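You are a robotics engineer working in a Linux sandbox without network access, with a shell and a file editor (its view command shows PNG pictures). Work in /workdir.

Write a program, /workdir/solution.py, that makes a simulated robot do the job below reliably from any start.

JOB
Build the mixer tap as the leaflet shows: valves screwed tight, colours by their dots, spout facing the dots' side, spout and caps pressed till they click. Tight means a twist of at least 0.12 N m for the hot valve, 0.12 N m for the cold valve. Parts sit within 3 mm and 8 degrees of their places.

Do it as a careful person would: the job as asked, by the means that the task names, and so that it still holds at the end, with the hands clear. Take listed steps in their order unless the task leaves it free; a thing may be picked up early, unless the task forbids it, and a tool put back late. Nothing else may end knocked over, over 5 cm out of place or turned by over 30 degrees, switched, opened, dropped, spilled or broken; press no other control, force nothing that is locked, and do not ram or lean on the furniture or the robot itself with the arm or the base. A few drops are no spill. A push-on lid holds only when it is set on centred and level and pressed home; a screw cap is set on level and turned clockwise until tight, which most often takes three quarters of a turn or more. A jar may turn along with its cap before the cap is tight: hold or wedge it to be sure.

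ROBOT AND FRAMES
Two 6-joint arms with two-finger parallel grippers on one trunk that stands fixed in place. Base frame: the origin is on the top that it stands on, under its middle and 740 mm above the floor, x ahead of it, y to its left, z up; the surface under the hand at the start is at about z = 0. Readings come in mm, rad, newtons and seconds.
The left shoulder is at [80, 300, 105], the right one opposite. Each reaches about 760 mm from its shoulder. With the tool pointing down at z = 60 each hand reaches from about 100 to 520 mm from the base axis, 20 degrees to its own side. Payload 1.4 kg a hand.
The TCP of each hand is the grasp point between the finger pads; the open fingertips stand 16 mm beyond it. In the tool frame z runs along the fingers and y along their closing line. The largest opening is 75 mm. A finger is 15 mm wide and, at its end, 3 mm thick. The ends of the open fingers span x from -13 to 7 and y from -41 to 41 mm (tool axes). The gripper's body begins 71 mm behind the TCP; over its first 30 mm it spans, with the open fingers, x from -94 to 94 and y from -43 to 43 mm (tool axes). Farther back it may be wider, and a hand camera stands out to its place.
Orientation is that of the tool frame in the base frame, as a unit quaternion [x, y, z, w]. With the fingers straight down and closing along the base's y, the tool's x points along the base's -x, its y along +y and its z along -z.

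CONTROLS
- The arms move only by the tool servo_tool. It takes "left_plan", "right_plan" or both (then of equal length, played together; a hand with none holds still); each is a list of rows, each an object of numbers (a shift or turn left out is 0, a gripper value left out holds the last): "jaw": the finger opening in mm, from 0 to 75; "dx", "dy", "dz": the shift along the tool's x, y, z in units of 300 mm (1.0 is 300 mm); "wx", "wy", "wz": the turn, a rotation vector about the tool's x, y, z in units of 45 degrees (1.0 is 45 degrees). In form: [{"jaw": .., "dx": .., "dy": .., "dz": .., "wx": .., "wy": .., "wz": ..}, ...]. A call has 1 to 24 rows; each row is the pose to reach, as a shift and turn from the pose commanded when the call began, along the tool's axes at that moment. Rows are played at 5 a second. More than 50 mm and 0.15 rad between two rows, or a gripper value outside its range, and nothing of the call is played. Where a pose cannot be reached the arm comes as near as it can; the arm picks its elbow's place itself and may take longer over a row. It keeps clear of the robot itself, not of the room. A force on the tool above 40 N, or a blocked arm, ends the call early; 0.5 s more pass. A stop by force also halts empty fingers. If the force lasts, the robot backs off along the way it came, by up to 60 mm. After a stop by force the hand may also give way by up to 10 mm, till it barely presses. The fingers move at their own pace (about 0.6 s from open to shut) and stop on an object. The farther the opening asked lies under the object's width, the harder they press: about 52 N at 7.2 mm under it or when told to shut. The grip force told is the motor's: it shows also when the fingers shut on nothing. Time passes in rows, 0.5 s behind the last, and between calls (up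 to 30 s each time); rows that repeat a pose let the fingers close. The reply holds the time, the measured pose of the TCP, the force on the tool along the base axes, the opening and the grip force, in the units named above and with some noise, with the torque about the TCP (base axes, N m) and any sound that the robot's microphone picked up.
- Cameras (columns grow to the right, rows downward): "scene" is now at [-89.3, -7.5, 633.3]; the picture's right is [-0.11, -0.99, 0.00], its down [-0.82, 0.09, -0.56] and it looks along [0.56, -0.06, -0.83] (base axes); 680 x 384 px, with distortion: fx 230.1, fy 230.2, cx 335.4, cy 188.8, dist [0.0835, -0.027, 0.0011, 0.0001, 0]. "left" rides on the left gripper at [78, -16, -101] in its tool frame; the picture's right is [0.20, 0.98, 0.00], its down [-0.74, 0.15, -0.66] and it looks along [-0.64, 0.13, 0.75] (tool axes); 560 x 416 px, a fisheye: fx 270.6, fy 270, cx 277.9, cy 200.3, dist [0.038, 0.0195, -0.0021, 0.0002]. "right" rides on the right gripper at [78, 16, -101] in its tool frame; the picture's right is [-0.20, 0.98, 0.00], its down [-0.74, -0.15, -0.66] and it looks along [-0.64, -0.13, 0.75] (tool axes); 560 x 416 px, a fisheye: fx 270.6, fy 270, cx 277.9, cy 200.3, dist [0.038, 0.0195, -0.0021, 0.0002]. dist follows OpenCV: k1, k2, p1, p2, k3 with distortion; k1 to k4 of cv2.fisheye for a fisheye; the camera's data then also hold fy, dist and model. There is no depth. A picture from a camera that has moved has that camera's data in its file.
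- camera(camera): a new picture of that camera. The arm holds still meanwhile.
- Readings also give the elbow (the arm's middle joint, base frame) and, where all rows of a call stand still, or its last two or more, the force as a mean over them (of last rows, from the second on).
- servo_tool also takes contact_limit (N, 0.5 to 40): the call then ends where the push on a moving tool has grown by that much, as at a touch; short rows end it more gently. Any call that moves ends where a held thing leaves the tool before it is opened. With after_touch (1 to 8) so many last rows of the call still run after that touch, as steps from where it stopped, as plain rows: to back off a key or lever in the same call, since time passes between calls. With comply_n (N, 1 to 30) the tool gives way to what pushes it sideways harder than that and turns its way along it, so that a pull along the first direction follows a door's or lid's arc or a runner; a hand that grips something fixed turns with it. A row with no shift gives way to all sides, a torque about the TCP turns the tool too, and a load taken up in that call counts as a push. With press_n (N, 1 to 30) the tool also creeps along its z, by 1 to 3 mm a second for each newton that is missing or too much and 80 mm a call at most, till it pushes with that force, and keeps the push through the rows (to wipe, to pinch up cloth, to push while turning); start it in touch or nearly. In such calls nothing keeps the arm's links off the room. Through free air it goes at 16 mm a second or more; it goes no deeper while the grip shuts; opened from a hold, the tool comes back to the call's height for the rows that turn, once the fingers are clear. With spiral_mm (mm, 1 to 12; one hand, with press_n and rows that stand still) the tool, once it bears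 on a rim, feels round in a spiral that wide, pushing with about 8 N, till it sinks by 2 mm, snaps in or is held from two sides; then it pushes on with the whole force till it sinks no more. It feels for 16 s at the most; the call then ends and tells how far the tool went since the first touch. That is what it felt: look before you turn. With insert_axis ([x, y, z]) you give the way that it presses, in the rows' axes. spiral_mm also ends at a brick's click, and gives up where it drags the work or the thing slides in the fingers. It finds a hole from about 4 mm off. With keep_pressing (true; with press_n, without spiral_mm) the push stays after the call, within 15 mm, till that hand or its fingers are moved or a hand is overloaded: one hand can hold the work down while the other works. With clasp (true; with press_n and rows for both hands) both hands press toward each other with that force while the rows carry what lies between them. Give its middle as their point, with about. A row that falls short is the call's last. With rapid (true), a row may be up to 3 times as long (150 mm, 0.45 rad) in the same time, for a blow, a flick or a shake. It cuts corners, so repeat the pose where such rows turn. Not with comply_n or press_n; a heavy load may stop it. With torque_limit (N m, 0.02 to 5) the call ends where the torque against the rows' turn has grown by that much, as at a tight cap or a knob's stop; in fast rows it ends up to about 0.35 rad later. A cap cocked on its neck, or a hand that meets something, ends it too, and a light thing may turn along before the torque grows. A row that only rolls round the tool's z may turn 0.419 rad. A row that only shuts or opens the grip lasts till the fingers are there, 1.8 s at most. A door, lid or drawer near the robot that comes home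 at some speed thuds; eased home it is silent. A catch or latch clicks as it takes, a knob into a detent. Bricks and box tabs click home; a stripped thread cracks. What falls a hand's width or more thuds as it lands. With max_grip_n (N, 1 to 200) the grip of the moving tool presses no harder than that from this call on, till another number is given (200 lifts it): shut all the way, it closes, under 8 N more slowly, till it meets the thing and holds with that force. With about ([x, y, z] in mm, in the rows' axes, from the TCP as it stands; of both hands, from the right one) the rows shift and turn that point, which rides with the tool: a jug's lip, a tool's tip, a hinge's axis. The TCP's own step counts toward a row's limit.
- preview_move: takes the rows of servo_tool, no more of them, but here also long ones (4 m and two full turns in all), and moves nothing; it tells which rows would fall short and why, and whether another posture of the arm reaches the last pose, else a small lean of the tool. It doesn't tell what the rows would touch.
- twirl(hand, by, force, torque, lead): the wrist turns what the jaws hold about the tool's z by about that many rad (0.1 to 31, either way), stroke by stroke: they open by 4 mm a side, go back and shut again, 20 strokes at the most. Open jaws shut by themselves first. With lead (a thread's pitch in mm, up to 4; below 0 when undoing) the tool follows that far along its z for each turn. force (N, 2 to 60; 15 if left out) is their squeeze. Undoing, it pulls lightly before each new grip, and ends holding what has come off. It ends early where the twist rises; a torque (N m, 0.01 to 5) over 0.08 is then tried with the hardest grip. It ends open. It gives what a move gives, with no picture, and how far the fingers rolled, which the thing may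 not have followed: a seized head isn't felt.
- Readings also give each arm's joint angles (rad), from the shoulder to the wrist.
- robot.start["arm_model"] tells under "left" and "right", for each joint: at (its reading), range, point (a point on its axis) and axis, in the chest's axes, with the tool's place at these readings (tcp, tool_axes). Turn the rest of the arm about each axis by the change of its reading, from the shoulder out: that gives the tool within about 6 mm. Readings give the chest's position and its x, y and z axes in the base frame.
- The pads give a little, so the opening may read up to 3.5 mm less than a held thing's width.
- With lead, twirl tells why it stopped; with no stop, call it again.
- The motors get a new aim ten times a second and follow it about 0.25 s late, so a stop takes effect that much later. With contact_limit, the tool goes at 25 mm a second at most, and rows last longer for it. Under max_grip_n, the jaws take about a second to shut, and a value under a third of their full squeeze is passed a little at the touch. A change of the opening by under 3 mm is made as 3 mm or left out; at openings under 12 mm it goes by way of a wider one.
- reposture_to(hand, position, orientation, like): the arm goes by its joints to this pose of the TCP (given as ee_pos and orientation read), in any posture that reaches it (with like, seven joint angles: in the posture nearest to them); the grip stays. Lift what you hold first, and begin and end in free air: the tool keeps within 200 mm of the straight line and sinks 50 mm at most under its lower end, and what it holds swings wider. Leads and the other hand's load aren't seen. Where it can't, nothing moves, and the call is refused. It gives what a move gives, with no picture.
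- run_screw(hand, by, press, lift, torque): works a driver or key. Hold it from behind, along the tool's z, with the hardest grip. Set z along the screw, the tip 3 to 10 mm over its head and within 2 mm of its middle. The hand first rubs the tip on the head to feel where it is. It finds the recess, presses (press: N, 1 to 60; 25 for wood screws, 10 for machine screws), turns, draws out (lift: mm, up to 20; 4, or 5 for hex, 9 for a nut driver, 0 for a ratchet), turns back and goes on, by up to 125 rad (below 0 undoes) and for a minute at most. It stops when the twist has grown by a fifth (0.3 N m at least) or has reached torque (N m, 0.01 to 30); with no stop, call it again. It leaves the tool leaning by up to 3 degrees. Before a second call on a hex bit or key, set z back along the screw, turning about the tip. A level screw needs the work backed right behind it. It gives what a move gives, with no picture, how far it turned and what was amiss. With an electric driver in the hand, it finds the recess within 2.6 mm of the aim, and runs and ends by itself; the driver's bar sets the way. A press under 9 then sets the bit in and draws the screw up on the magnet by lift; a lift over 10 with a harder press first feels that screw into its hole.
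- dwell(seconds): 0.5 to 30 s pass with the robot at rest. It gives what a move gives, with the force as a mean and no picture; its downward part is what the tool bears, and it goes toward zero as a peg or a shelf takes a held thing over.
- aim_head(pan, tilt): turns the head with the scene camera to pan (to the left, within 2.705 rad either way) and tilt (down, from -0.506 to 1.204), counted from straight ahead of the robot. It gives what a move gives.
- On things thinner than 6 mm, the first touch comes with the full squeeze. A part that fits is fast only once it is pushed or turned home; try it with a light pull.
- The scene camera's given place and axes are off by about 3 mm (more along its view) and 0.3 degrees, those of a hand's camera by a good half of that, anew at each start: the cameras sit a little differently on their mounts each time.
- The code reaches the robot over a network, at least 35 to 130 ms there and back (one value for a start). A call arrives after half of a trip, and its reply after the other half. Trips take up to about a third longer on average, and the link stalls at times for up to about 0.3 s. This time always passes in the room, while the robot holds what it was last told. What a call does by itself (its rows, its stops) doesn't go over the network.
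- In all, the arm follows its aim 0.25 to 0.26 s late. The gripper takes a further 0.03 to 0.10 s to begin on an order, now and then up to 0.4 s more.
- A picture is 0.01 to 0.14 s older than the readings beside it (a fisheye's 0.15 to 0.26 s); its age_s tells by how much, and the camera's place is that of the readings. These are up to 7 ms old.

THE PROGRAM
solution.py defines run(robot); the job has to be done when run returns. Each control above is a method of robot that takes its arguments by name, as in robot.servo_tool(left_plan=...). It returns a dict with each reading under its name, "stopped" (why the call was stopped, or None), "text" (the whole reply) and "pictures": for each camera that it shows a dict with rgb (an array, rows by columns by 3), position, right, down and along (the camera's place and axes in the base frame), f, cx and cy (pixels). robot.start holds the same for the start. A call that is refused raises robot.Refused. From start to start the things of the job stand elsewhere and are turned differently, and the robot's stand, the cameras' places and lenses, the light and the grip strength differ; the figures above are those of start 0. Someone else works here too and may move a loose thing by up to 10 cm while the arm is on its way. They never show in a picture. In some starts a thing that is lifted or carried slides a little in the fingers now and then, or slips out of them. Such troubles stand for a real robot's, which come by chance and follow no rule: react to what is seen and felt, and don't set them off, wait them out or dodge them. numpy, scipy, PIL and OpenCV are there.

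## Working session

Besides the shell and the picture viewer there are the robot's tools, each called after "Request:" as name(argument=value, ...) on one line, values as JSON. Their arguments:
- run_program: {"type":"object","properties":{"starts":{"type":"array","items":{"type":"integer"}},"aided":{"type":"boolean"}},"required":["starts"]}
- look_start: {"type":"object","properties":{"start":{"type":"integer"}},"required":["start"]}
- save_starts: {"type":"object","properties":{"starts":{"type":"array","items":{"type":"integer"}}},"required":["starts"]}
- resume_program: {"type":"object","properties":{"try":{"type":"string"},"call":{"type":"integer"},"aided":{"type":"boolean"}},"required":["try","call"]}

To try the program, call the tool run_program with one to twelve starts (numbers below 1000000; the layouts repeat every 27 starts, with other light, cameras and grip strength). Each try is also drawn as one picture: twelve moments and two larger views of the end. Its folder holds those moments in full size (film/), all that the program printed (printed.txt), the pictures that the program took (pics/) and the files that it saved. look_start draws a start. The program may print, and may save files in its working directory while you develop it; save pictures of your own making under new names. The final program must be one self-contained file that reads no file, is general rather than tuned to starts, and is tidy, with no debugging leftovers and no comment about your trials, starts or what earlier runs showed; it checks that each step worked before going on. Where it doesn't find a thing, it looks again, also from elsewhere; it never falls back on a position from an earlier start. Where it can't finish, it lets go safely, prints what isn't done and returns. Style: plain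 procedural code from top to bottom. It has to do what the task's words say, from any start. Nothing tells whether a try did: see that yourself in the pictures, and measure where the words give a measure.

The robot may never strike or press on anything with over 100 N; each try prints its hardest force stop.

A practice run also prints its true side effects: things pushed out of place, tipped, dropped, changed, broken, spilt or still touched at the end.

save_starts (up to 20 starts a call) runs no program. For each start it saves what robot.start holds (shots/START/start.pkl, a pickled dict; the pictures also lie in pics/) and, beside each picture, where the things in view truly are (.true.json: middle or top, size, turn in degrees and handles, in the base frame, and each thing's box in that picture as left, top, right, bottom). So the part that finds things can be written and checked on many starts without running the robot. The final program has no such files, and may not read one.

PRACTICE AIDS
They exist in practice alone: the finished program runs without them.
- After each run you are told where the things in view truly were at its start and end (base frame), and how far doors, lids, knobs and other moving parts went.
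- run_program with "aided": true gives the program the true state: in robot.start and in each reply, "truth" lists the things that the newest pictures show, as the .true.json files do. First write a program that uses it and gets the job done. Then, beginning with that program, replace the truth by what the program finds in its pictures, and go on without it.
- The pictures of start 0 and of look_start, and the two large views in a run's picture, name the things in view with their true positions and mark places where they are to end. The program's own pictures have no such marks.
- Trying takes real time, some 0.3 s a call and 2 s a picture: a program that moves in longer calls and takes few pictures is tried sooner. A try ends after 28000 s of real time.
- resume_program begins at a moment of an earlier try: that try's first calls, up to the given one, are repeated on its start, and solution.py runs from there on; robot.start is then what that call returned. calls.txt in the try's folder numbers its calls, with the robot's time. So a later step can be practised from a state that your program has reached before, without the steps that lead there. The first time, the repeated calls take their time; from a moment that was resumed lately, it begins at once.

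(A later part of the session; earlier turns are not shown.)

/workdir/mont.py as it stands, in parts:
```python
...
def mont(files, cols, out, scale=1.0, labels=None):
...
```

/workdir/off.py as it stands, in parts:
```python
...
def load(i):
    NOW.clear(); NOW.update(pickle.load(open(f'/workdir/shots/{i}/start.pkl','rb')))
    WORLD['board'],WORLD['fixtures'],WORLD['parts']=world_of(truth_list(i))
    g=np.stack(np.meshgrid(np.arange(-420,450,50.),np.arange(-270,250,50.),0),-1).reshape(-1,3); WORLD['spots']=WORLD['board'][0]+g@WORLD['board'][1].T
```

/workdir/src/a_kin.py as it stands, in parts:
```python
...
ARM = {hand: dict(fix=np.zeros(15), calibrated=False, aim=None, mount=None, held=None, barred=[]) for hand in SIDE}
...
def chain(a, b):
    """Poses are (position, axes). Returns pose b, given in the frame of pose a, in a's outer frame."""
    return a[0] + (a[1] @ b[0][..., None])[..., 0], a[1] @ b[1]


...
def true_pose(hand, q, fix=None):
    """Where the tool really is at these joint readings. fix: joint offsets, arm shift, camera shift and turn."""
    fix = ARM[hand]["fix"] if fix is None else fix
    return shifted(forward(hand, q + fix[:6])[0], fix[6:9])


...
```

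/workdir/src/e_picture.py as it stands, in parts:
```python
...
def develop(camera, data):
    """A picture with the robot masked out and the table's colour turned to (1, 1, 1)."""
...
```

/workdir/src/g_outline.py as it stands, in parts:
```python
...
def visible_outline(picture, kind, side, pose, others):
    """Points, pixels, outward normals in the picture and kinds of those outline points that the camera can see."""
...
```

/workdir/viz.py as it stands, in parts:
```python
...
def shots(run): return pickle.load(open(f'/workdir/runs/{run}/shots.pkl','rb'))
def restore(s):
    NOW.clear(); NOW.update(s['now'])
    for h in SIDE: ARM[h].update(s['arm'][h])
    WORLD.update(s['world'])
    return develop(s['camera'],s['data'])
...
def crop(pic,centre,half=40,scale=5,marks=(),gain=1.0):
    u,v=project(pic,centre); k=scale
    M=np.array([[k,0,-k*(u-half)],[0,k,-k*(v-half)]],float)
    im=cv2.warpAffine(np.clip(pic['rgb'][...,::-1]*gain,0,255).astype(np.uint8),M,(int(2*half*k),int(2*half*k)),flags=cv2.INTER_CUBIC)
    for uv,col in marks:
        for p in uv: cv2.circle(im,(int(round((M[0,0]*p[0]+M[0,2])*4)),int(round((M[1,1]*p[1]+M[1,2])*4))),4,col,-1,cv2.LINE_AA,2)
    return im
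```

```bash
cd /workdir && cat src/j_find.py src/k_handle.py
```

```text
# ------------------------------------------------------------------ finding the loose parts

MIDDLE_Z = {"valve": 35.0, "cover": 13.0, "handle": 8.5, "cap": 6.0, "spout": 60.0}
LEAST_SHARE = {"valve": 0.36, "cover": 0.38, "handle": 0.45, "cap": 0.6, "spout": 0.3}
CLOSE = 310.0
VALVE_SECTION = np.array([(1, 8.75), (10, 8.75), (20, 12.5), (34, 10.7), (46, 6.5), (52, 3), (58, 3), (64, 3), (69, 3)])


def middle(kind, pose):
    return pose[0] + MIDDLE_Z[kind] * pose[1][:, 2]


def loose_parts(kind=None, side=None):
    return [part for part in WORLD["parts"] if part["pose"] and not part["seated"]
            and kind in (None, part["kind"]) and (side is None or part["side"] in (None, side))]


def low_parts():
    return [part for part in loose_parts() if part["kind"] != "spout"]


def forget(part):
    WORLD["parts"] = [other for other in WORLD["parts"] if other is not part]


def lying_valve(place):
    """A valve at rest with its middle over a place: on the table, or leaning on a fixture under one end."""
    along, radius = VALVE_SECTION.T
    P = place[0] + (along - 35)[:, None] * place[1][:, 0] + 3 * UP
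    low = [shape for shape in table_solids(*WORLD["parts"]) if shape[0][2] < 14]
    z = radius + np.max([(solid_distance(shape, P) < 0) * 2 * shape[0][2] for shape in low], 0)
    lines = [np.polyfit(along[[i, j]], z[[i, j]], 1) for i in range(3) for j in range(3, len(z))]
    line = max(lines, key=lambda line: np.polyval(line, 26))
    axes = place[1] @ rot(1, np.arccos(np.clip(line[0], -0.7, 0.7)))
    return place[0] + np.polyval(line, 35) * UP - 35 * axes[:, 2], axes


def valve_side(picture, pose):
    """Hot or cold by the colour of a valve's collar; None if neither shows."""
    P = pose[0] + np.vstack([circle(4.8, z, 8) for z in (38, 42, 46)]) @ pose[1].T
    red, blue = (evidence([picture], P, colour).mean() for colour in ("red", "blue"))
    return None if max(red, blue) < -0.55 else "hot" if red > blue else "cold"


def in_view(picture, P, far):
    """Which points the picture shows from no farther than this and not at a flat angle."""
    way = picture["eye"] - P
    seen = usable(picture, project(picture, P)) & (length(way) < far) & (unit(way)[:, 2] > 0.25)
    seen[seen] = ~hidden(picture["eye"], P[seen], table_solids(*low_parts()) + POST + arm_mount(picture["camera"])[:1])
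    return seen


def well_shown(picture, kind, pose, far):
    P = load_balls(kind, pose)[:, :3]
    return usable(picture, project(picture, P)).mean() > 0.7 and in_view(picture, P, far).mean() > 0.4


def guesses(picture):
    """Kinds, sides and poses of what may be parts in a picture."""
    solids = table_solids(*low_parts(), *(WORLD["fixtures"][name] for name in WORLD["fixtures"] if "wall" in name))
    bare = cover_solids(picture, solids + held_solids(picture) + PLATES + POST[:2], 1.0)
    centre = (picture["eye"] + 130 * picture["axes"][:, 2]) * FLAT
    found = []
    if "block" in WORLD["fixtures"]:
        found += [("valve", None, chain(WORLD["fixtures"]["block"], (np.array([x, 0, HOLE_FLOOR]), np.eye(3)))) for x in BLOCK_HOLES]
    for name in ("hot valve", "cold valve", "handle", "cover", "hot cap", "cold cap"):
        side, kind = name.split() if " " in name else (None, name)
        for score, place in locate([bare], name, centre, 330, 2.5, count=3 if side else 5):
            if score > 0.25 and kind == "valve":
                place = locate([bare], name, place[0], 6, 1, yaw_of(place[1]) + np.radians(np.arange(-12, 13, 2)))[0][1]
                found += [(kind, side, lying_valve((place[0], rot(2, aside) @ place[1]))) for aside in (-0.1, 0, 0.1)]
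            elif score > 0.25:
                found.append((kind, side, place))
    return [guess for guess in found if well_shown(picture, guess[0], guess[2], 450)]


def has_bore(picture, pose):
    """Whether a cover's top shows as a dark hole with a lighter rim all round."""
    hole, rim = (sample(picture["image"], project(picture, pose[0] + circle(r, z, 12) @ pose[1].T)).mean(1) for r, z in ((3.5, 26), (9.5, 25)))
    return np.percentile(rim, 10) > 0.25 + 1.5 * np.percentile(hole, 70)


def recognise(picture):
    """The loose parts whose outlines a picture from a hand shows."""
    others, fits, found = table_solids(*low_parts()) + held_solids(picture), [], []
    for kind, side, pose in guesses(picture):
        fit = seek_outline(picture, kind, side, pose, doubt(pose, middle(kind, pose), [4, 4, 1], [1, 1, 5]), others, 6, 2)
        if kind == "valve":
            side = valve_side(picture, fit["pose"])
        if (fit["share"] > LEAST_SHARE[kind] and fit["support"] > 22 and (kind != "valve" or side)
                and (kind != "cover" or has_bore(picture, fit["pose"]))):
            fits.append((kind, side, fit))
    for kind, side, fit in sorted(fits, key=lambda row: -row[2]["merit"] - {"valve": 30, "cover": 20}.get(row[0], 0)):
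        centre = middle(kind, fit["pose"])
        if all(solid_distance(shape, centre) > 6 for part in found for shape in moved(SOLIDS[part["kind"]], part["pose"])):
            found.append(dict(kind=kind, side=side, pose=fit["pose"], seated=False, range=length(centre - picture["eye"]), share=fit["share"]))
    return found


def nearest_turn(kind, pose, like):
    """Of the poses in which a part looks the same, the one turned most like another."""
    axes = pose[1] @ rot(2, SYMMETRY[kind])
    return pose[0], axes[np.argmax((axes * like[1]).sum((1, 2)))]


def note_parts(picture):
    """Brings what is known of the loose parts up to date."""
    shown = []
    for new in recognise(picture):
        centre = middle(new["kind"], new["pose"])
        same = [part for part in loose_parts(new["kind"], new["side"]) if length(middle(part["kind"], part["pose"]) - centre) < 25]
        if not same:
            WORLD["parts"].append(new)
        elif new["range"] < max(same[0]["range"], 230):
            same[0].update(new, pose=nearest_turn(new["kind"], new["pose"], same[0]["pose"]))
        shown.append(same[0] if same else new)
    for part in low_parts():
        P = middle(part["kind"], part["pose"]) + circle(5, 0, 6)
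        if not any(part is other for other in shown) and in_view(picture, P, 400).all() and evidence([picture], P, "table").mean() > 0.6:
            forget(part)
    corners = (WORLD["unseen"][:, None] + circle(30, 8, 4)).reshape(-1, 3)
    WORLD["unseen"] = WORLD["unseen"][~in_view(picture, corners, 360).reshape(-1, 4).all(1)]


def note_fixtures(picture):
    """Looks for the valve block if it is still missing, and measures it and the spout's stand from nearby."""
    fixtures = WORLD["fixtures"]
    if "block" not in fixtures:
        find_fixture(without([picture], "board", "stand", "leaflet"), "block", YAWS[:7:6], 0.6)
    for name in {"block", "stand"} & set(fixtures):
        pose = fixtures[name]
        distance = length(pose[0] - picture["eye"])
        if distance < max(WORLD.get(name + " range", 450), 240) and in_view(picture, pose[0] + circle(26, 28, 8), 450).mean() > 0.5:
            others = table_solids(pose) + held_solids(picture)
            fit = seek_outline(picture, name, None, pose, doubt(pose, pose[0], [6, 6, 1.5], [0.3, 0.3, 1.5]), others, 14)
            if fit["share"] > 0.5 and fit["support"] > 25:
                fixtures[name], WORLD[name + " range"] = (fit["pose"][0], rot(2, yaw_of(fit["pose"][1]))), distance
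    for spout in loose_parts("spout"):
        if spout["in_stand"]:
            spout["pose"] = shifted(fixtures["stand"], HOLE_FLOOR * UP)


def take_note(picture):
    note_fixtures(picture)
    note_parts(picture)
    return picture


def look_at(target, near, far, *without):
    """A picture of a point from whichever free hand gets a view of it, or None."""
    for hand in sorted(SIDE, key=lambda hand: length(target - arm_foot(hand))):
        if ARM[hand]["calibrated"] and not ARM[hand]["held"] and park(OTHER[hand]):
            q, score = view_options(hand, target, near, far, *without)
            if any(travel(hand, q[k], 75) for k in np.argsort(-score)[:2]):
                return take_note(photograph(hand))
    return None


def inspect(part):
    """Looks at a part from close by, and forgets it if it isn't there."""
    target = middle(part["kind"], part["pose"])
    for near, far in ((150, 240), (200, CLOSE - 10)):
        part["range"] = 999
        look_at(target, near, far, part)
        if part["range"] < CLOSE or not any(part is other for other in WORLD["parts"]):
            return
    forget(part)


def search_again(centre):
    """Counts the whole table as unseen, to be searched outward from a point."""
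    cells = WORLD["cells"]
    free = np.min([solid_distance(shape, cells + 10 * UP) for shape in table_solids(*WORLD["parts"]) + POST], 0) > 0
    near = np.min([length(cells - arm_foot(hand)) for hand in SIDE], 0) < 800
    WORLD["unseen"] = cells[free & near][np.argsort(length(cells[free & near] - centre))]


def find_parts(kind, side, count):
    """Loose parts of a kind, each seen from close by. Searches the table till there are that many."""
    while True:
        sure = [part for part in loose_parts(kind, side) if part["range"] < CLOSE]
        unsure = [part for part in loose_parts(kind, side) if part["range"] >= CLOSE]
        if len(sure) >= count or not (unsure or len(WORLD["unseen"])):
            return sure
        if unsure:
            inspect(min(unsure, key=lambda part: part["range"]))
        else:
            cell, WORLD["unseen"] = WORLD["unseen"][0], WORLD["unseen"][1:]
            if not look_at(cell, 240, 330):
                WORLD["unseen"] = WORLD["unseen"][length(WORLD["unseen"] - cell) > 75]


def survey_parts():
    """Calibrates both arms on the board, then finds every part. False if neither arm could be calibrated."""
    WORLD["parts"].append(dict(kind="spout", side=None, pose=shifted(WORLD["fixtures"]["stand"], HOLE_FLOOR * UP),
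                               seated=False, in_stand=True, range=0))
    pictures = []
    for hand in SIDE:
        park(OTHER[hand])
        pictures += calibrate(hand)
    pictures = [picture for picture in pictures if ARM[picture["camera"]]["calibrated"]]
    search_again(WORLD["board"][0])
    for note in (place_camera, note_fixtures, note_parts):
        for picture in pictures:
            note(picture)
    if pictures:
        for kind, side in dict.fromkeys((kind, side if kind in ("valve", "cap") else None) for kind, side in STEPS):
            find_parts(kind, side, 2 if kind in ("cover", "handle") else 1)
    WORLD["clutter"] = 26.0
    return bool(pictures)


# ------------------------------------------------------------------ taking up and letting go

GRIP = {"valve": 30, "cover": 30, "handle": 30, "cap": 30, "spout": 200}


def refit(picture, part):
    """Measures a loose part anew where it is expected. False if it doesn't show there."""
    kind, pose = part["kind"], part["pose"]
    if part.get("in_stand"):
        cov, reach = doubt(pose, pose[0], [1.5, 1.5, 0.3], [0.5, 0.5, 1.5]), 6
    else:
        cov, reach = doubt(pose, middle(kind, pose), [6, 6, 2], [1, 1, 5]), 20
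    fit = seek_outline(picture, kind, part["side"], pose, cov, table_solids(part), reach, 4)
    if fit["share"] > LEAST_SHARE[kind] and fit["support"] > 15:
        part["pose"] = fit["pose"]
        return True
    return False


def measure_held(picture):
    """Measures how the held part sits in the fingers, allowing for a slide if it isn't where it was."""
    hand = picture["camera"]
    held, tool = ARM[hand]["held"], true_pose(hand, picture["q"])
    pose = chain(tool, held["gripped"])
    for scale, reach in ((1, 8), (3, 24)):
        cov = doubt(pose, tool[0] + tool[1] @ PAD, [2 * scale, 0.6, 2 * scale], [1.5, 2.5 * scale, 1.5], tool[1])
        fit = seek_outline(picture, held["kind"], held["side"], pose, cov, table_solids(), reach)
        if fit["share"] > LEAST_SHARE[held["kind"]] and fit["strain"] < 16:
            held["in_hand"] = chain(inverse(tool), fit["pose"])
            if scale > 1:
                held["gripped"] = held["in_hand"]
            return True
    return False


def holding(hand):
    """Whether the part is still between the fingers. If it isn't, it will be searched for under the hand."""
    held = ARM[hand]["held"]
    if held and set_jaw(hand, 0, GRIP[held["kind"]]) < 3:
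        ARM[hand]["held"] = None
        forget(held)
        search_again(tool_pose(hand)[0] * FLAT)
    return ARM[hand]["held"] is not None


def pick_up(part, plan):
    """Goes near a part, looks again, and takes it if it is still there. True when it is in the hand."""
    hand, kind, planned = plan["hand"], part["kind"], part["pose"]
    if not (park(OTHER[hand]) and reach(hand, backed(plan["tool"], BACK_OFF), plan["jaw"])):
        return False
    picture = photograph(hand)
    note_fixtures(picture)
    there = refit(picture, part)
    found = part["pose"]
    note_parts(picture)
    if not there:
        part["range"] = 999
        search_again(planned[0])
        return False
    part["pose"] = found
    tool = chain(found, chain(inverse(planned), plan["tool"]))
    q, room = joints_for(hand, tool)
    if (length(tool[0] - plan["tool"][0]) > 14 or length(turn_vector(found[1] @ planned[1].T)) > 0.25 or room < 0
            or clearance(hand, q, plan["jaw"], obstacles(hand))[0, 1] < -1):
        return False
    if settle(hand, backed(tool, 22), 1) and settle(hand, tool, 1):
        if plan["width"] - 6 < set_jaw(hand, 0, GRIP[kind]) < plan["width"] + 4:
            part.update(pose=None, in_hand=plan["in_hand"], gripped=plan["in_hand"], width=plan["width"], in_stand=False)
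            ARM[hand]["held"] = part
            slide(hand, shifted(tool, LIFT[kind] * UP), step=6)
            if holding(hand):
                measure_held(photograph(hand))
            return ARM[hand]["held"] is not None
    ARM[hand]["barred"].append(q)
    set_jaw(hand, plan["jaw"])
    slide(hand, backed(tool, BACK_OFF), fresh=True)
    part["range"] = 999
    return False


def let_go(hand, pose):
    """Opens the fingers and draws them back from the part, which now lies at this pose."""
    part, tool = ARM[hand]["held"], tool_pose(hand)
    set_jaw(hand, min(opening(hand) + 14, part["width"] + 12))
    ARM[hand]["held"] = None
    part["pose"] = pose
    slide(hand, backed(tool, 25), step=8, fresh=True)


def lower(hand, pose, guided=False):
    """Lowers the tool to a pose in short steps; False if it is held up. Unless guided, it is steered at each step."""
    lag = 0
    while lag < 3.5:
        above = tool_pose(hand)[0][2] - pose[0][2]
        if above < 0.6:
            return True
        step = min(above, 5 if guided else 3)
        if not (nudge(hand, -step * UP) if guided else slide(hand, shifted(pose, (above - step) * UP), fresh=True)):
            return False
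        lag = max(0, lag + step - above + tool_pose(hand)[0][2] - pose[0][2])
    return False


def put_down(hand, spot):
    """Lays the held part on a spot of the table."""
    part = ARM[hand]["held"]
    tool = chain(spot, inverse(part["gripped"]))
    if not (reach(hand, shifted(tool, 30 * UP)) and holding(hand)):
        return False
    picture = photograph(hand)
    measure_held(picture)
    note_parts(picture)
    balls = load_balls(part["kind"], chain(tool, part["in_hand"]))
    if min((solid_distance(shape, balls[:, :3]) - balls[:, 3]).min() for shape in table_solids()) < 8:
        return False
    tool = shifted(tool, (0.5 - (balls[:, 2] - balls[:, 3]).min() * (part["kind"] == "valve")
                          - chain(tool, part["in_hand"])[0][2] * (part["kind"] != "valve")) * UP)
    settle(hand, shifted(tool, 8 * UP), 2)
    lower(hand, tool)
    let_go(hand, spot)
    part["range"] = 999
    return True


def set_aside(hand):
    """Lays the held part on the nearest bare spot where it can be let go, as it lay when it was taken."""
    for _ in range(4):
        if not holding(hand):
            return
        part = ARM[hand]["held"]
        poses = spot_poses(part["kind"], part["lay"])
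        score = rate_places(hand, part["kind"], part["gripped"], part["width"], poses, 30, obstacles(hand), True)
        score -= length(poses[0] - tool_pose(hand)[0]) / 300 + RANDOM.random(len(score)) / 3
        if score.max() > -50 and put_down(hand, some(poses, score.argmax())):
            return
```

```bash
cd /workdir && cat src/l_mount.py src/z_run.py; cat dbg.py mk.sh mkr.sh viz.py summ.py sub.py
```

```text
# ------------------------------------------------------------------ putting parts in their places

TRIALS = [(0, 0), (0, 0), (1.5, 0), (-1.5, 0), (0, 1.2), (0, -1.2), (3, 0), (-3, 0)]
THREAD, PITCH = 5.0, 5.0 / 3
TIGHT = 0.3


def board_in(picture):
    """The board as this picture shows it: near the hand that is truer than the calibration."""
    fit = measure_board(picture, False)
    return fit["pose"] if fit else WORLD["board"]


def feed(hand, seat):
    """Feeds the held part past the mouth of its seat, given in the board's frame. Returns the tool's pose when home."""
    part, board = ARM[hand]["held"], WORLD["board"]
    entry = ENTRY_Z[part["kind"]]

    def tool_at(z):
        return chain(chain(board, (seat[0] * FLAT + z * UP, seat[1])), inverse(part["in_hand"]))

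    if not (reach(hand, tool_at(entry + HOVER + 3)) and holding(hand)):
        return None
    for along, across in TRIALS:
        picture = photograph(hand)
        measure_held(picture)
        board = board_in(picture)
        sight = unit(tool_pose(hand)[0] - picture["eye"])
        aside = along * unit(sight * FLAT) + across * unit(np.cross(UP, sight))
        settle(hand, shifted(tool_at(entry + HOVER), aside), 1)
        if lower(hand, shifted(tool_at(entry - 2), aside)):
            lower(hand, tool_at(seat[0][2] + 0.3), guided=True)
        if not holding(hand):
            return None
        picture = photograph(hand)
        measure_held(picture)
        foot = chain(inverse(board_in(picture)), chain(tool_pose(hand), part["in_hand"]))[0]
        if foot[2] < PAST[part["kind"]]:
            return tool_at(seat[0][2])
        nudge(hand, 6 * UP)
        settle(hand, tool_at(entry + HOVER + 3), 2)
    return None


def press_home(hand):
    """Pushes down with the tool, harder each time, till there is a click. Then takes the push off."""
    down = (read_pose(hand)[1].T @ -UP).tolist()
    NOW["heard"] = ""
    for force in (10, 16, 23, 30):
        send(hand, [ARM[hand]["aim"] or read_pose(hand)] * 10, press_n=force, insert_axis=down)
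        clicked = "snap" in NOW["heard"] or "click" in NOW["heard"]
        if clicked:
            break
    for _ in range(8):
        if NOW[hand + "_ft_force"][2] < 5:
            break
        nudge(hand, 3 * UP)
    return clicked


def height_on_board(picture, part):
    """How far over its seat the picture shows a part; None if it doesn't show there."""
    board = board_in(picture)
    pose = chain(board, chain(inverse(WORLD["board"]), part["pose"]))
    others = table_solids(part, WORLD["board"]) + moved(SOLIDS["board"], board)
    fit = seek_outline(picture, part["kind"], part["side"], pose, doubt(pose, pose[0], [0.4, 0.4, 5], [0.5, 0.5, 4]), others, 14)
    if fit["share"] < LEAST_SHARE[part["kind"]]:
        return None
    return chain(inverse(board), fit["pose"])[0][2] - SEAT_Z[part["kind"]]


def nut_grips(board, side, yaws, lean, high):
    """Tool poses that hold the nut of a valve standing this high over its seat."""
    foot = board[0] + board[1] @ [SOCKET_X[side], 0, SEAT_Z["valve"]] + np.reshape(high, (-1, 1)) * UP
    return around(foot + 27.5 * UP, tool_axes(yaws, lean), foot[:, 2] + 23.5)


def stroke_plan(side):
    """The hand, lean, first heading and sweep that turn a valve farthest at one go."""
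    yaws, options = np.radians(np.arange(360, -360, -5.0)), []
    for hand in SIDE:
        solids = obstacles(hand, other=PARK)
        for lean in np.radians([0, 12, 24, 36, 48, -12]):
            tools = nut_grips(WORLD["board"], side, yaws, lean, 2)
            good = (rate(hand, tools, 42, solids) > -2) & (joints_for(hand, backed(tools, BACK_OFF))[1] > 0.03)
            run = 0
            for yaw, usable_here in zip(yaws, good & ARM[hand]["calibrated"]):
                run = run + 1 if usable_here else 0
                sweep = np.radians(5 * (run - 1))
                options.append((min(sweep, 3.7) - 2.5 * abs(lean) + 0.1 * sweep, hand, lean, yaw + sweep, sweep))
    best = max(option for option in options if option[4] > 0.5 or option is options[0])
    return best[1:] if best[4] > 0.5 else None


def screw_down(part):
    """Turns a valve clockwise, stroke by stroke, till it twice resists with a firm twist and shows at its seat."""
    side, plan = part["side"], stroke_plan(part["side"])
    if not plan:
        return False
    hand, lean, first, sweep = plan
    board, turned, tight = WORLD["board"], 0.0, False

    def grips(yaws, turns):
        return nut_grips(board, side, np.atleast_1d(yaws), lean, np.maximum(THREAD - PITCH * turns / (2 * np.pi) - 0.5, 0))

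    def swing(start, end, turns, **options):
        yaws = np.linspace(start, end, int(abs(end - start) / 0.135) + 2)[1:]
        poses = zip(*grips(yaws, turns + max(start - end, 0) * np.linspace(0, 1, len(yaws))))
        return send(hand, [as_read(hand, pose) for pose in poses], **options)

    if not (park(OTHER[hand]) and reach(hand, backed(some(grips(first, 0), 0), BACK_OFF), 42)):
        return False
    board, yaw = board_in(photograph(hand)), first
    while turned < 5 * 2 * np.pi and not tight:
        if not settle(hand, some(grips(yaw, turned), 0), 1) or not 19 < set_jaw(hand, 0, GRIP["valve"]) < 27:
            break
        stops, end = 0, max(first - sweep + 0.3, yaw - np.pi)
        while stops < 2 and yaw > end + 0.1:
            before = tool_pose(hand)[1]
            free = swing(yaw, end, turned, torque_limit=TIGHT)
            gone = yaw - end if free else -turn_vector(tool_pose(hand)[1] @ before.T)[2]
            stops = 0 if free else stops + 1 if gone < 0.35 else 1
            yaw, turned = yaw - gone, turned + gone
            end = min(end, yaw - 0.3) if stops == 1 else end
        tight = stops == 2
        set_jaw(hand, 42)
        if not tight:
            back = yaw + np.pi / 3 * np.floor((first - yaw) / (np.pi / 3) + 0.01)
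            swing(yaw, back, turned, fresh=True)
            yaw = back
    set_jaw(hand, 42)
    slide(hand, backed(tool_pose(hand), BACK_OFF), fresh=True)
    high = height_on_board(photograph(hand), part)
    return tight and high is not None and high < 2


def put_in_place(hand, side):
    """Takes the held part to its seat, makes it fast there and checks it."""
    part = ARM[hand]["held"]
    kind = part["kind"]
    score, seat = best_seat(hand, kind, side, part["in_hand"], part["width"], obstacles(hand))
    if score < -50 or not feed(hand, chain(inverse(WORLD["board"]), seat)):
        return False
    clicked = kind not in ("cap", "spout") or press_home(hand)
    part["seated"] = True
    let_go(hand, seat)
    if kind == "valve":
        part["pose"] = shifted(seat, -THREAD * UP)
        return screw_down(part)
    high = height_on_board(photograph(hand), part)
    return clicked and high is not None and high < 2.5


def plan_for(parts, side):
    """The part to take next and how: straight to its seat if that can be done, else by way of a better spot."""
    for planner in (lambda part: direct_plan(part, part["pose"], side), lambda part: detour_plan(part, side)):
        plans = [(part, plan) for part in parts for plan in [planner(part)] if plan]
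        if plans:
            return max(plans, key=lambda pair: pair[1]["score"])
    return None, None


def mount(kind, side):
    """Finds a part of this kind and gets it to its seat, trying again after whatever goes amiss on the way."""
    for _ in range(14):
        parts = find_parts(kind, side, 1)
        if not parts:
            return False
        part, plan = plan_for(parts, side)
        if not plan:
            return False
        hand, part["lay"] = plan["hand"], part["pose"]
        if not pick_up(part, plan):
            continue
        if "spot" in plan:
            put_down(hand, plan["spot"])
        else:
            done = put_in_place(hand, side)
            if part["seated"]:
                return done
        set_aside(hand)
    return False


def run(robot):
    NOW.update(robot.start, robot=robot)
    note_mounts(robot.start)
    for hand in SIDE:
        raise_arm(hand)
    left_over = list(STEPS)
    if survey_station() and survey_parts():
        while left_over and mount(*left_over[0]):
            left_over.pop(0)
        for hand in SIDE:
            set_aside(hand)
            park(hand)
    if left_over:
        print("Not done:", ", ".join(f"{side} {kind}" if side else kind for kind, side in left_over))
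    else:
        print("The tap is built.")
import pickle,time,traceback,os
np.set_printoptions(precision=1,suppress=True,linewidth=170)
KINDS={'valve cover':'cover','cross handle':'handle','hot valve':'valve','cold valve':'valve','index cap':'cap','spout':'spout'}
SHOTS=[]; TRUTH={'calls':0,'depth':0,'tag':[]}
def log(*a):
    with open('log.txt','a') as f: print('%4d'%TRUTH['calls'],' '*TRUTH['depth'],*a,file=f)
def state():
    return dict(now={k:v for k,v in NOW.items() if k not in('robot','pictures','heard','arm_model')},call=TRUTH['calls'],
        arm={h:dict(ARM[h],held=ARM[h]['held'] and dict(ARM[h]['held']),barred=list(ARM[h]['barred'])) for h in SIDE},world=dict(WORLD,fixtures=dict(WORLD['fixtures']),parts=[dict(p) for p in WORLD['parts']],board_views=[]))
_photograph=photograph
def photograph(camera):
    p=_photograph(camera); d=dict(NOW['pictures'][camera]); d['jpg']=cv2.imencode('.png',d.pop('rgb'))[1]
    with open('shots.pkl','ab') as f: pickle.dump(dict(state(),camera=camera,data=d,tag='/'.join(TRUTH['tag'])),f)
    return p
_call=call
def call(name,**k):
    TRUTH['calls']+=1; r=_call(name,**k); t=r['text']
    if r['stopped'] or 'out of reach' in t: log('STOP',r['stopped'],[l[:200] for l in t.split('\n') if 'out of reach' in l] or (t[:200] if r['stopped']=='refused' else ''))
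    if 'press_n' in k: log('PRESS',k['press_n'],where([h for h in SIDE if h+'_plan' in k][0]),[l[:200] for l in t.split('\n') if not l.startswith(('left','right','chest','head','t:','truth'))])
    for l in t.split('\n'):
        if any(w in l.lower() for w in('sound','click','thud','crack','heard')): log('SOUND',l[:200])
    return r
def brief(v):
        if 'share' in v and 'merit' in v: return 'fit %.2f/%d'%(v['share'],v['support'])
        if 'tool' in v: return 'plan %s w%d j%d s%.1f tool %s lean %d%s'%(v['hand'],v['width'],v['jaw'],v['score'],v['tool'][0],np.degrees(np.arccos(-v['tool'][1][2,2])),' spot %s'%v['spot'][0] if 'spot' in v else '')
        if 'kind' in v: return '%s %s %s'%(v['side'] or '',v['kind'],brief(v['pose']))
        return 'pic' if 'camera' in v else 'dict'
    if isinstance(v,tuple) and len(v)==2 and isinstance(v[1],np.ndarray) and v[1].shape==(3,3): return '%s t%.0f'%(v[0],np.degrees(tilt_of(v[1])))
    if isinstance(v,(list,tuple)): return '['+', '.join(brief(x) for x in v[:6])+']'
    return '%.2f'%v if isinstance(v,float) else str(v)
def traced(name,enter=False,extra=None):
    fn=globals()[name]
    def w(*a,**k):
        s=' '.join(brief(x) for x in a)
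        if enter: log(name,s)
        TRUTH['depth']+=1; TRUTH['tag'].append(name)
        try: r=fn(*a,**k)
        finally: TRUTH['depth']-=1; TRUTH['tag'].pop()
        log(name if enter else name+' '+s,'->',brief(r),extra(*a) if extra else ''); return r
    globals()[name]=w
def held_note(pic):
    h=ARM[pic['camera']]['held']; d=chain(inverse(h['gripped']),h['in_hand']); G=h['gripped'][1]
    return 'shift %s turn %s'%(h['in_hand'][0]+h['in_hand'][1][:,2]*10-h['gripped'][0]-G[:,2]*10,np.degrees(G@turn_vector(d[1])))
def where(hand,*a):
    return 'at %s F %s w %.1f'%(tool_pose(hand)[0],np.array(NOW[hand+'_ft_force']),opening(hand))
for n in('mount','pick_up','put_down','put_in_place','screw_down','inspect','feed'): traced(n,True)
for n in('survey_station','survey_parts','plan_for','refit','height_on_board','stroke_plan','look_at'): traced(n)
traced('calibrate',extra=lambda h:(ARM[h]['calibrated'],np.degrees(ARM[h]['fix'][:6])))
traced('measure_held',extra=held_note); traced('lower',extra=where); traced('press_home',True,extra=where)
_board_in=board_in
def board_in(pic):
    f=measure_board(pic,False); b=WORLD['board']; tcp=true_pose(pic['camera'],pic['q'])[0]
    h=ARM[pic['camera']]['held']
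    log('board',brief(f),f and chain(f['pose'],inverse(b))[0]+f['pose'][1]@b[1].T@tcp-tcp,'foot %s'%chain(inverse(f['pose'] if f else b),chain(true_pose(pic['camera'],pic['q']),h['in_hand']))[0] if h else ''); return f['pose'] if f else b
_mount=mount
def mount(*a):
    with open('state_%s_%s.pkl'%a,'wb') as f: pickle.dump((ARM,WORLD,TRUTH['calls']),f)
    log('parts',[brief(p) for p in loose_parts()]); return _mount(*a)
def resume(robot,path,step):
    A,W,c=pickle.load(open('/workdir/runs/%s/state_%s_%s.pkl'%(path,*step),'rb')); NOW.update(robot.start,robot=robot); ARM.update(A); WORLD.update(W); TRUTH['calls']=c
    if 'left_ee_pos' not in NOW: call('dwell',seconds=.5)
    return STEPS[STEPS.index(step):]
#!/bin/sh
# mk.sh [final | file.py]
cd /workdir
if [ "$1" = final ]; then cat src/*.py > solution.py; else cat src/[a-y]_*.py dbg.py ${1:-src/z_run.py} dbg_end.py > solution.py; fi
python3 -m pyflakes solution.py 2>/dev/null | head; python3 -c "import solution"
#!/bin/sh
# mkr.sh run kind side
cd /workdir; S="'$3'"; [ "$3" = None ] && S=None
cat > r.py <<F
def run(robot):
    left_over = resume(robot,'$1',('$2',$S))
    while left_over and mount(*left_over[0]): left_over.pop(0)
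    for hand in SIDE:
        set_aside(hand); park(hand)
    print(left_over)
F
./mk.sh r.py; grep " mount $2 $3" runs/$1/log.txt
from off import *
from mont import mont
def shots(run): return pickle.load(open(f'/workdir/runs/{run}/shots.pkl','rb'))
def restore(s):
    NOW.clear(); NOW.update(s['now'])
    for h in SIDE: ARM[h].update(s['arm'][h])
    WORLD.update(s['world'])
    return develop(s['camera'],s['data'])
def all_truth(S):
    return list({(t['name'],tuple(t['centre'])):t for s in S for t in s['now'].get('truth',[])}.values())
def crop(pic,centre,half=40,scale=5,marks=(),gain=1.0):
    u,v=project(pic,centre); k=scale
    M=np.array([[k,0,-k*(u-half)],[0,k,-k*(v-half)]],float)
    im=cv2.warpAffine(np.clip(pic['rgb'][...,::-1]*gain,0,255).astype(np.uint8),M,(int(2*half*k),int(2*half*k)),flags=cv2.INTER_CUBIC)
    for uv,col in marks:
        for p in uv: cv2.circle(im,(int(round((M[0,0]*p[0]+M[0,2])*4)),int(round((M[1,1]*p[1]+M[1,2])*4))),4,col,-1,cv2.LINE_AA,2)
    return im
import sys,glob,re
for d in sorted(sum([glob.glob('/workdir/runs/'+a+'*') for a in sys.argv[1:]],[]),key=lambda d:(d.split('/')[-1][:3],int(d.split('start')[1]))):
    try: L=open(d+'/log.txt').read().split('\n')
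    except Exception: print(d,'no log'); continue
    out=[]; cur=None; head=[]
    for l in L:
        t=l[5:].strip(); n=l[:4].strip()
        if t.startswith('mount ->'): cur.append('' if 'True' in t else 'FAILED'); continue
        if t.startswith('mount '): cur=[n+':'+'-'.join(w[:2] for w in t.split()[1:])]; out.append(cur); continue
        c=cur if cur is not None else head
        if t.startswith('calibrate') and 'False' in t: c.append('NOCAL')
        elif t.startswith('survey') and 'False' in t: c.append('NOSURVEY')
        elif t.startswith('plan_for'): c.append('NOPLAN' if 'None]' in t.split('->')[1][-8:] else t.split('plan ')[1][0].upper()+('~' if 'spot' in t else ''))
        elif t.startswith('STOP'): c.append('' if 'torque' in t else 'reach@'+n if 'out of reach' in t else 'STOP@%s(%s)'%(n,re.sub(r'.*hand\): ','',t)[:40]))
        elif t.startswith('SOUND'): c.append(t[13:])
        elif t.startswith('PRESS'): c.append('p'+t.split()[1])
        elif t.startswith('look_at'): c.append('o' if 'pic' in t else 'x')
        elif t.startswith('lower') and 'False' in t: c.append('held@'+n)
        elif t.startswith('board None'): c.append('b?')
        elif t.startswith('measure_held') and 'False' in t: c.append('h?')
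        elif t.startswith('height_on'): c.append('z'+t.split('->')[1].strip()[:4])
        elif re.search(r'-> (False|None)',t) and not t.startswith('set_aside'): c.append(t.split()[0]+'!'+n)
        elif t.startswith(('rake','shove','turn_over')) and '->' not in t: c.append(t.split()[0]+'@'+n)
        elif 'Error' in l: c.append(l[:100])
        elif t.startswith('cpu'): head.append('calls %s cpu %d'%(n,float(t.split()[1])))
    f=lambda c:re.sub(r'\b([ox])( \1)+\b',lambda m:m[1]+str(len(m[0])//2+1),' '.join(w for w in c if w))
    print(d.split('/')[-1],f(head),'|',' | '.join(f(c) for c in out))
def sub(f,a,b,n=1):
    s=open('/workdir/src/'+f).read(); assert a in s,(f,a); open('/workdir/src/'+f,'w').write(s.replace(a,b) if n==0 else s.replace(a,b,n))
def swap(f,start,end,new):
    s=open('/workdir/src/'+f).read(); a=s.index(start); b=s.index(end,a+1) if end else len(s); open('/workdir/src/'+f,'w').write(s[:a]+new+s[b:])
```

```bash
cd /workdir && cat off.py mont.py | head -60; python3 - <<'E'
s=open('viz.py').read()
s=s.replace("""def shots(run): return pickle.load(open(f'/workdir/runs/{run}/shots.pkl','rb'))""","""def shots(run):
    out=[]
    with open(f'/workdir/runs/{run}/shots.pkl','rb') as f:
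        while True:
            try: s=pickle.load(f)
            except EOFError: return out
            if isinstance(s,list): return s
            out.append(s)
def at(S,call): return min(S,key=lambda s:abs(s['call']-call))""")
s=s.replace("""    return develop(s['camera'],s['data'])""","""    d=dict(s['data'])
    if 'rgb' not in d: d['rgb']=cv2.imdecode(d['jpg'],1)
    return develop(s['camera'],d)""")
open('viz.py','w').write(s)
E
python3 summ.py 028; grep -n -A40 "mount cap hot" runs/028_start1/log.txt | cut -c1-260
```

```text
import glob,json,pickle,time,sys
import numpy as np
for f in sorted(glob.glob('/workdir/src/[a-y]_*.py')): exec(compile(open(f).read(),f,'exec'))
np.set_printoptions(precision=2,suppress=True,linewidth=170)
KINDS={'valve cover':'cover','cross handle':'handle','hot valve':'valve','cold valve':'valve','index cap':'cap','spout':'spout'}
def truth_pose(t):
    R=rot(2,np.radians(t['yaw']))@rot(1,np.radians(t['tilt'])); c=np.array(t['centre'],float); k=KINDS.get(t['name'])
    if k=='spout': return c-R@[0,-44.5,80.5],R
    if k is None: return c*FLAT,R
    return c-R[:,2]*{'valve':35,'cover':13,'handle':8.5,'cap':6.25}[k],R
def truth_list(i):
    T={}
    for c in ['scene','left','right']:
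        for t in json.load(open(f'/workdir/shots/{i}/pics/000_{c}.true.json'))['things']: T[(t['name'],tuple(t['centre']))]=t
    return list(T.values())
def world_of(T):
    sp=[t for t in T if t['name']=='spout'][0]; B=rot(2,np.radians(sp['yaw'])); b=np.array(sp['centre'])*FLAT-B@[200,105,0]
    board=(b,B); F=dict(board=board,block=chain(board,(np.array([-247.,88,0]),np.eye(3))),stand=(truth_pose(sp)[0]*FLAT,B),wall=chain(board,(np.array([0,480.,0]),np.eye(3))))
    P=[]
    for t in T:
        if t['name']=='tap leaflet': F['leaflet']=truth_pose(t)
        else: P.append(dict(kind=KINDS[t['name']],side=t['name'].split()[0] if KINDS[t['name']]=='valve' else None,pose=truth_pose(t),seated=False))
    return board,F,P
def load(i):
    NOW.clear(); NOW.update(pickle.load(open(f'/workdir/shots/{i}/start.pkl','rb')))
    WORLD['board'],WORLD['fixtures'],WORLD['parts']=world_of(truth_list(i))
    g=np.stack(np.meshgrid(np.arange(-420,450,50.),np.arange(-270,250,50.),0),-1).reshape(-1,3); WORLD['spots']=WORLD['board'][0]+g@WORLD['board'][1].T
import sys, cv2, numpy as np
def mont(files, cols, out, scale=1.0, labels=None):
    ims=[cv2.imread(f) if isinstance(f,str) else f for f in files]
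    ims=[cv2.resize(i,None,fx=scale,fy=scale,interpolation=cv2.INTER_CUBIC if scale>1 else cv2.INTER_AREA) for i in ims]
    h=max(i.shape[0] for i in ims); w=max(i.shape[1] for i in ims)
    rows=(len(ims)+cols-1)//cols
    M=np.zeros((rows*h,cols*w,3),np.uint8)
    for k,i in enumerate(ims):
        r,c=divmod(k,cols); M[r*h:r*h+i.shape[0],c*w:c*w+i.shape[1]]=i
        if labels: cv2.putText(M,str(labels[k]),(c*w+4,r*h+16),cv2.FONT_HERSHEY_SIMPLEX,0.55,(0,255,255),1)
    cv2.imwrite(out,M)
if __name__=='__main__':
    mont(sys.argv[4:],int(sys.argv[1]),sys.argv[3],float(sys.argv[2]),[f.split('/')[-1] for f in sys.argv[4:]])
028_start1 o inspect!55 o14 inspect!99 o inspect!104 calls 494 cpu 108 | 104:va-ho L~ refit!106 pick_up!106 L~ o inspect!127 L z-0.2 | 199:va-co L~ o inspect!220 L held@239 held@251 held@262 b? z-0.0 | 323:co-ho L z-1.2 | 354:co-co R z-0.4 | 389:ha-ho L z-0.6 | 419:ha-co L z1.70 | 450:ca-ho R h? p10 p16 p23 p30 press_home!489 z1.08 put_in_place!492 FAILED
028_start2 STOP@2(the arm was blocked (forearm on somethin) o inspect!57 o28 inspect!151 calls 282 cpu 98 | 151:va-ho L~ o inspect!174 L held@195 z-0.5 | 254:va-co L~ pick_up!265 o inspect!268 L~ pick_up!278 o inspect!281 NOPLAN FAILED
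028_start3 o36 calls 246 cpu 64 | 158:va-ho L put_in_place!170 o inspect!182 L z-1.0 | 245:va-co NOPLAN FAILED
028_start5 STOP@2(the arm was blocked (forearm on somethin) o inspect!58 o inspect!62 o inspect!67 calls 203 cpu 63 | 67:va-ho L~ pick_up!78 o inspect!81 L~ pick_up!91 o inspect!93 L held@115 held@127 held@137 z0.28 | 191:va-co L~ STOP@197(the force on the tool passed its limit a) pick_up!199 o inspect!201 NOPLAN FAILED
028_start7 o inspect!59 o7 inspect!81 o2 inspect!87 o inspect!90 calls 687 cpu 109 | 90:va-ho L z-0.6 | 160:va-co L held@179 z0.01 | 242:co-ho L z-0.7 | 276:co-co L z-1.0 | 309:ha-ho L z-0.2 | 339:ha-co L z-0.4 | 368:ca-ho L held@393 p10 p16 p23 snap z0.52 | 406:ca-co L p10 p16 snap z-0.1 | 434:sp-No R refit!437 pick_up!437 o2 inspect!442 STOP@443(the force on the tool passed its limit a) o2 STOP@448(the force on the tool passed its limit a) o5 STOP@461(the force on the tool passed its limit a) o STOP@464(the force on the tool passed its limit a) STOP@465(the force on the tool passed its limit a) o STOP@472(the force on the tool passed its limit a) STOP@473(the force on the tool passed its limit a) o STOP@478(the force on the tool passed its limit a) STOP@479(the force on the tool passed its limit a) o4 STOP@493(the force on the tool passed its limit a) STOP@494(the force on the tool passed its limit a) o5 STOP@514(the force on the tool passed its limit a) STOP@515(the arm was blocked (hand on something o) o4 STOP@529(the force on the tool passed its limit a) o14 x o9 x o7 x o4 STOP@641(the force on the tool passed its limit a) o16 FAILED
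028_start9 o inspect!59 o6 inspect!75 o inspect!80 calls 446 cpu 47 | 80:va-ho L z-0.1 | 152:va-co L h? held@173 h? h? held@184 held@197 z-1.6 | 257:co-ho L z-1.3 | 292:co-co R z-0.5 | 328:ha-ho L refit!332 pick_up!332 R z-0.7 | 366:ha-co o inspect!371 L held@394 z-0.9 | 414:ca-ho L h? p10 p16 p23 STOP@440(the force on the tool passed its limit a) p30 press_home!442 z-0.3 put_in_place!445 FAILED
206: 450  mount cap hot
207- 450   plan_for [hot cap [-62.4 -67.7  -0.1] t0] hot -> [hot cap [-62.4 -67.7  -0.1] t0, plan right w19 j37 s-0.7 tool [-70.8 -76.   18.3] lean 30] 
208- 450   pick_up hot cap [-62.4 -67.7  -0.1] t0 plan right w19 j37 s-0.7 tool [-70.8 -76.   18.3] lean 30
209- 454    refit pic hot cap [-62.4 -67.7  -0.1] t0 -> True 
210- 462    measure_held pic -> True shift [ 0.6  0.  -0.4] turn [ 0.  -0.7 -0. ]
211- 462   pick_up -> True 
212- 462   put_in_place right hot
213- 462    feed right [-75.    0.  105.5] t0
214- 467     measure_held pic -> True shift [0.3 0.1 0.1] turn [-0.  -0.4 -0. ]
215- 467     board fit 0.82/93 [ 0.2 -0.4  0.2] foot [-76.4  -1.  121.4]
216- 474     lower right [303.4 157.4 128.9] t151 -> True at [303.5 157.7 128.8] F [0.5 2.3 0.6] w 17.8
217- 475     lower right [303.3 157.4 124.7] t151 -> True at [304.2 159.  125.2] F [2.3 5.8 3.9] w 17.8
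218- 477     measure_held pic -> False shift [0.3 0.1 0.1] turn [-0.  -0.4 -0. ]
219- 477     board fit 0.82/101 [-0.7 -0.2  0.4] foot [-77.1   0.1 105.9]
220- 477    feed -> [303.3 157.4 124.4] t151 
221- 477    press_home right
222- 478     PRESS 10 at [304.8 158.9 122.4] F [-0.8 -0.9 12. ] w 17.8 []
223- 479     PRESS 16 at [305.2 158.5 120.4] F [-3.  -3.3 17.8] w 17.8 []
224- 480     PRESS 23 at [306.1 158.9 116.1] F [-5.5 -7.4 23.1] w 18.0 []
225- 481     PRESS 30 at [305.6 157.6 108.6] F [-6.8 -8.8 30.9] w 18.0 []
226- 489    press_home -> False at [306.4 159.  119.3] F [-4.8 -6.9 10.7] w 18.0
227- 492     board fit 0.75/106 [-0.9  0.   0.5] 
228- 492    height_on_board pic hot cap [311.4 166.  105.5] t0 -> 1.08 
229- 492   put_in_place -> False 
230- 492  mount -> False 
231- 494  cpu 108.99891948
```

```bash
cd /workdir && grep -A40 "mount cap hot" runs/028_start9/log.txt | cut -c1-220; grep -A24 "mount cap hot" runs/028_start7/log.txt | cut -c1-220 | tail -16
cat > t1.py <<'E'
from viz import *
ims=[];lab=[]
for run,calls in (('028_start1',(462,467,477,492)),('028_start9',(424,428,436,445)),('028_start7',(378,383,395,406))):
    S=shots(run)
    for c in calls:
        s=at(S,c); p=restore(s); h=s['camera']; tool=true_pose(h,p['q']); held=ARM[h]['held']
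        marks=[]
        if held:
            pose=chain(tool,held['in_hand']); marks=[(visible_outline(p,'cap',held['side'],pose,[])[1][::3],(0,255,0))]
        ims.append(crop(p,tool[0]+tool[1]@[0,0,12],45,4,marks)); lab.append('%s %d'%(run[4:],s['call']))
mont(ims,4,'v/a.png',1,lab)
E
python3 t1.py
```

```text
 414  mount cap hot
 414   plan_for [hot cap [81.7  1.5  0.8] t0] hot -> [hot cap [81.7  1.5  0.8] t0, plan left w19 j37 s-1.3 tool [90.2 16.3 16.6] lean 46] 
 414   pick_up hot cap [81.7  1.5  0.8] t0 plan left w19 j37 s-1.3 tool [90.2 16.3 16.6] lean 46
 416    refit pic hot cap [81.7  1.5  0.8] t0 -> True 
 425    measure_held pic -> True shift [-0.2  0.   1.1] turn [ 0.   3.2 -0.1]
 425   pick_up -> True 
 425   put_in_place left hot
 425    feed left [-75.    0.  105.5] t0
 428     measure_held pic -> True shift [-0.4 -0.1  1. ] turn [ 0.3  2.4 -0.1]
 428     board fit 0.68/79 [1.1 1.3 0.4] foot [-74.    0.7 121.6]
 432     lower left [335.1 215.2 125.9] t130 -> True at [335.3 215.3 126.3] F [-0.1 -0.8  2. ] w 17.6
 434     lower left [335.2 215.2 121.7] t130 -> True at [335.2 213.5 121.9] F [-4.5  5.5  8.4] w 17.6
 436     measure_held pic -> False shift [-0.4 -0.1  1. ] turn [ 0.3  2.4 -0.1]
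 436     board fit 0.68/87 [ 1.1 -0.4 -0.3] foot [-75.7   0.9 106.6]
 436    feed -> [335.2 215.2 121.4] t130 
 436    press_home left
 437     PRESS 10 at [335.4 213.6 118.8] F [-7.   7.6 12.4] w 17.6 []
 438     PRESS 16 at [335.4 213.5 117.3] F [-10.3   7.6  16.7] w 17.6 []
 439     PRESS 23 at [335.6 212.9 114.7] F [-12.5   9.9  19.2] w 18.0 []
 440     STOP stopped in row 2 (left hand): the force on the tool passed its limit at 46 N (the readings are from after the stop); the commanded pose is now the measured one 
 440     PRESS 30 at [335.3 212.5 117.4] F [-7.2  3.9  7.1] w 17.8 ['stops so far: 1, the hardest at 46 N', 'stopped in row 2 (left hand): the force on the tool passed its limit at 46 N (the readings are from after the s
 442    press_home -> False at [334.9 212.9 119.5] F [-2.5  1.1 -0.1] w 17.8
 445     board fit 0.68/89 [1.2 1.  0.6] 
 445    height_on_board pic hot cap [346.8 200.9 105.5] t0 -> -0.31 
 445   put_in_place -> False 
 445  mount -> False 
 446  cpu 47.805765127
 384     board fit 0.84/107 [-0.4  0.1 -0.8] foot [-73.2  -4.2 124.9]
 390     lower left [375.9 166.6 125. ] t158 -> True at [376.  166.6 124.6] F [-2.3  0.4 -0.5] w 17.9
 393     lower left [375.9 166.6 120.8] t158 -> False at [375.7 166.7 121.8] F [-0.2 -0.4  9.5] w 17.9
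 395     measure_held pic -> True shift [ 2.2 -0.1  1. ] turn [ 0.3  0.1 -0.1]
 395     board fit 0.83/112 [-0.2  0.6 -1.6] foot [-72.8  -1.  105.8]
 395    feed -> [377.6 166.6 122.3] t158 
 395    press_home left
 396     PRESS 10 at [375.9 166.8 121.1] F [-1.7  0.2 15.1] w 17.9 []
 397     PRESS 16 at [375.8 166.4 120.3] F [-3.6  1.9 19.4] w 17.9 []
 398     PRESS 23 at [375.4 166.7 114.8] F [-5.5  2.5 22.9] w 17.9 ['heard: snap']
 398     SOUND heard: snap
 403    press_home -> True at [375.9 167.  120.7] F [-1.5  0.5  0. ] w 17.9
 406     board fit 0.84/112 [-0.   0.2 -0.9] 
 406    height_on_board pic hot cap [381.  166.9 105.5] t0 -> 0.52 
 406   put_in_place -> True 
 406  mount -> True 
```

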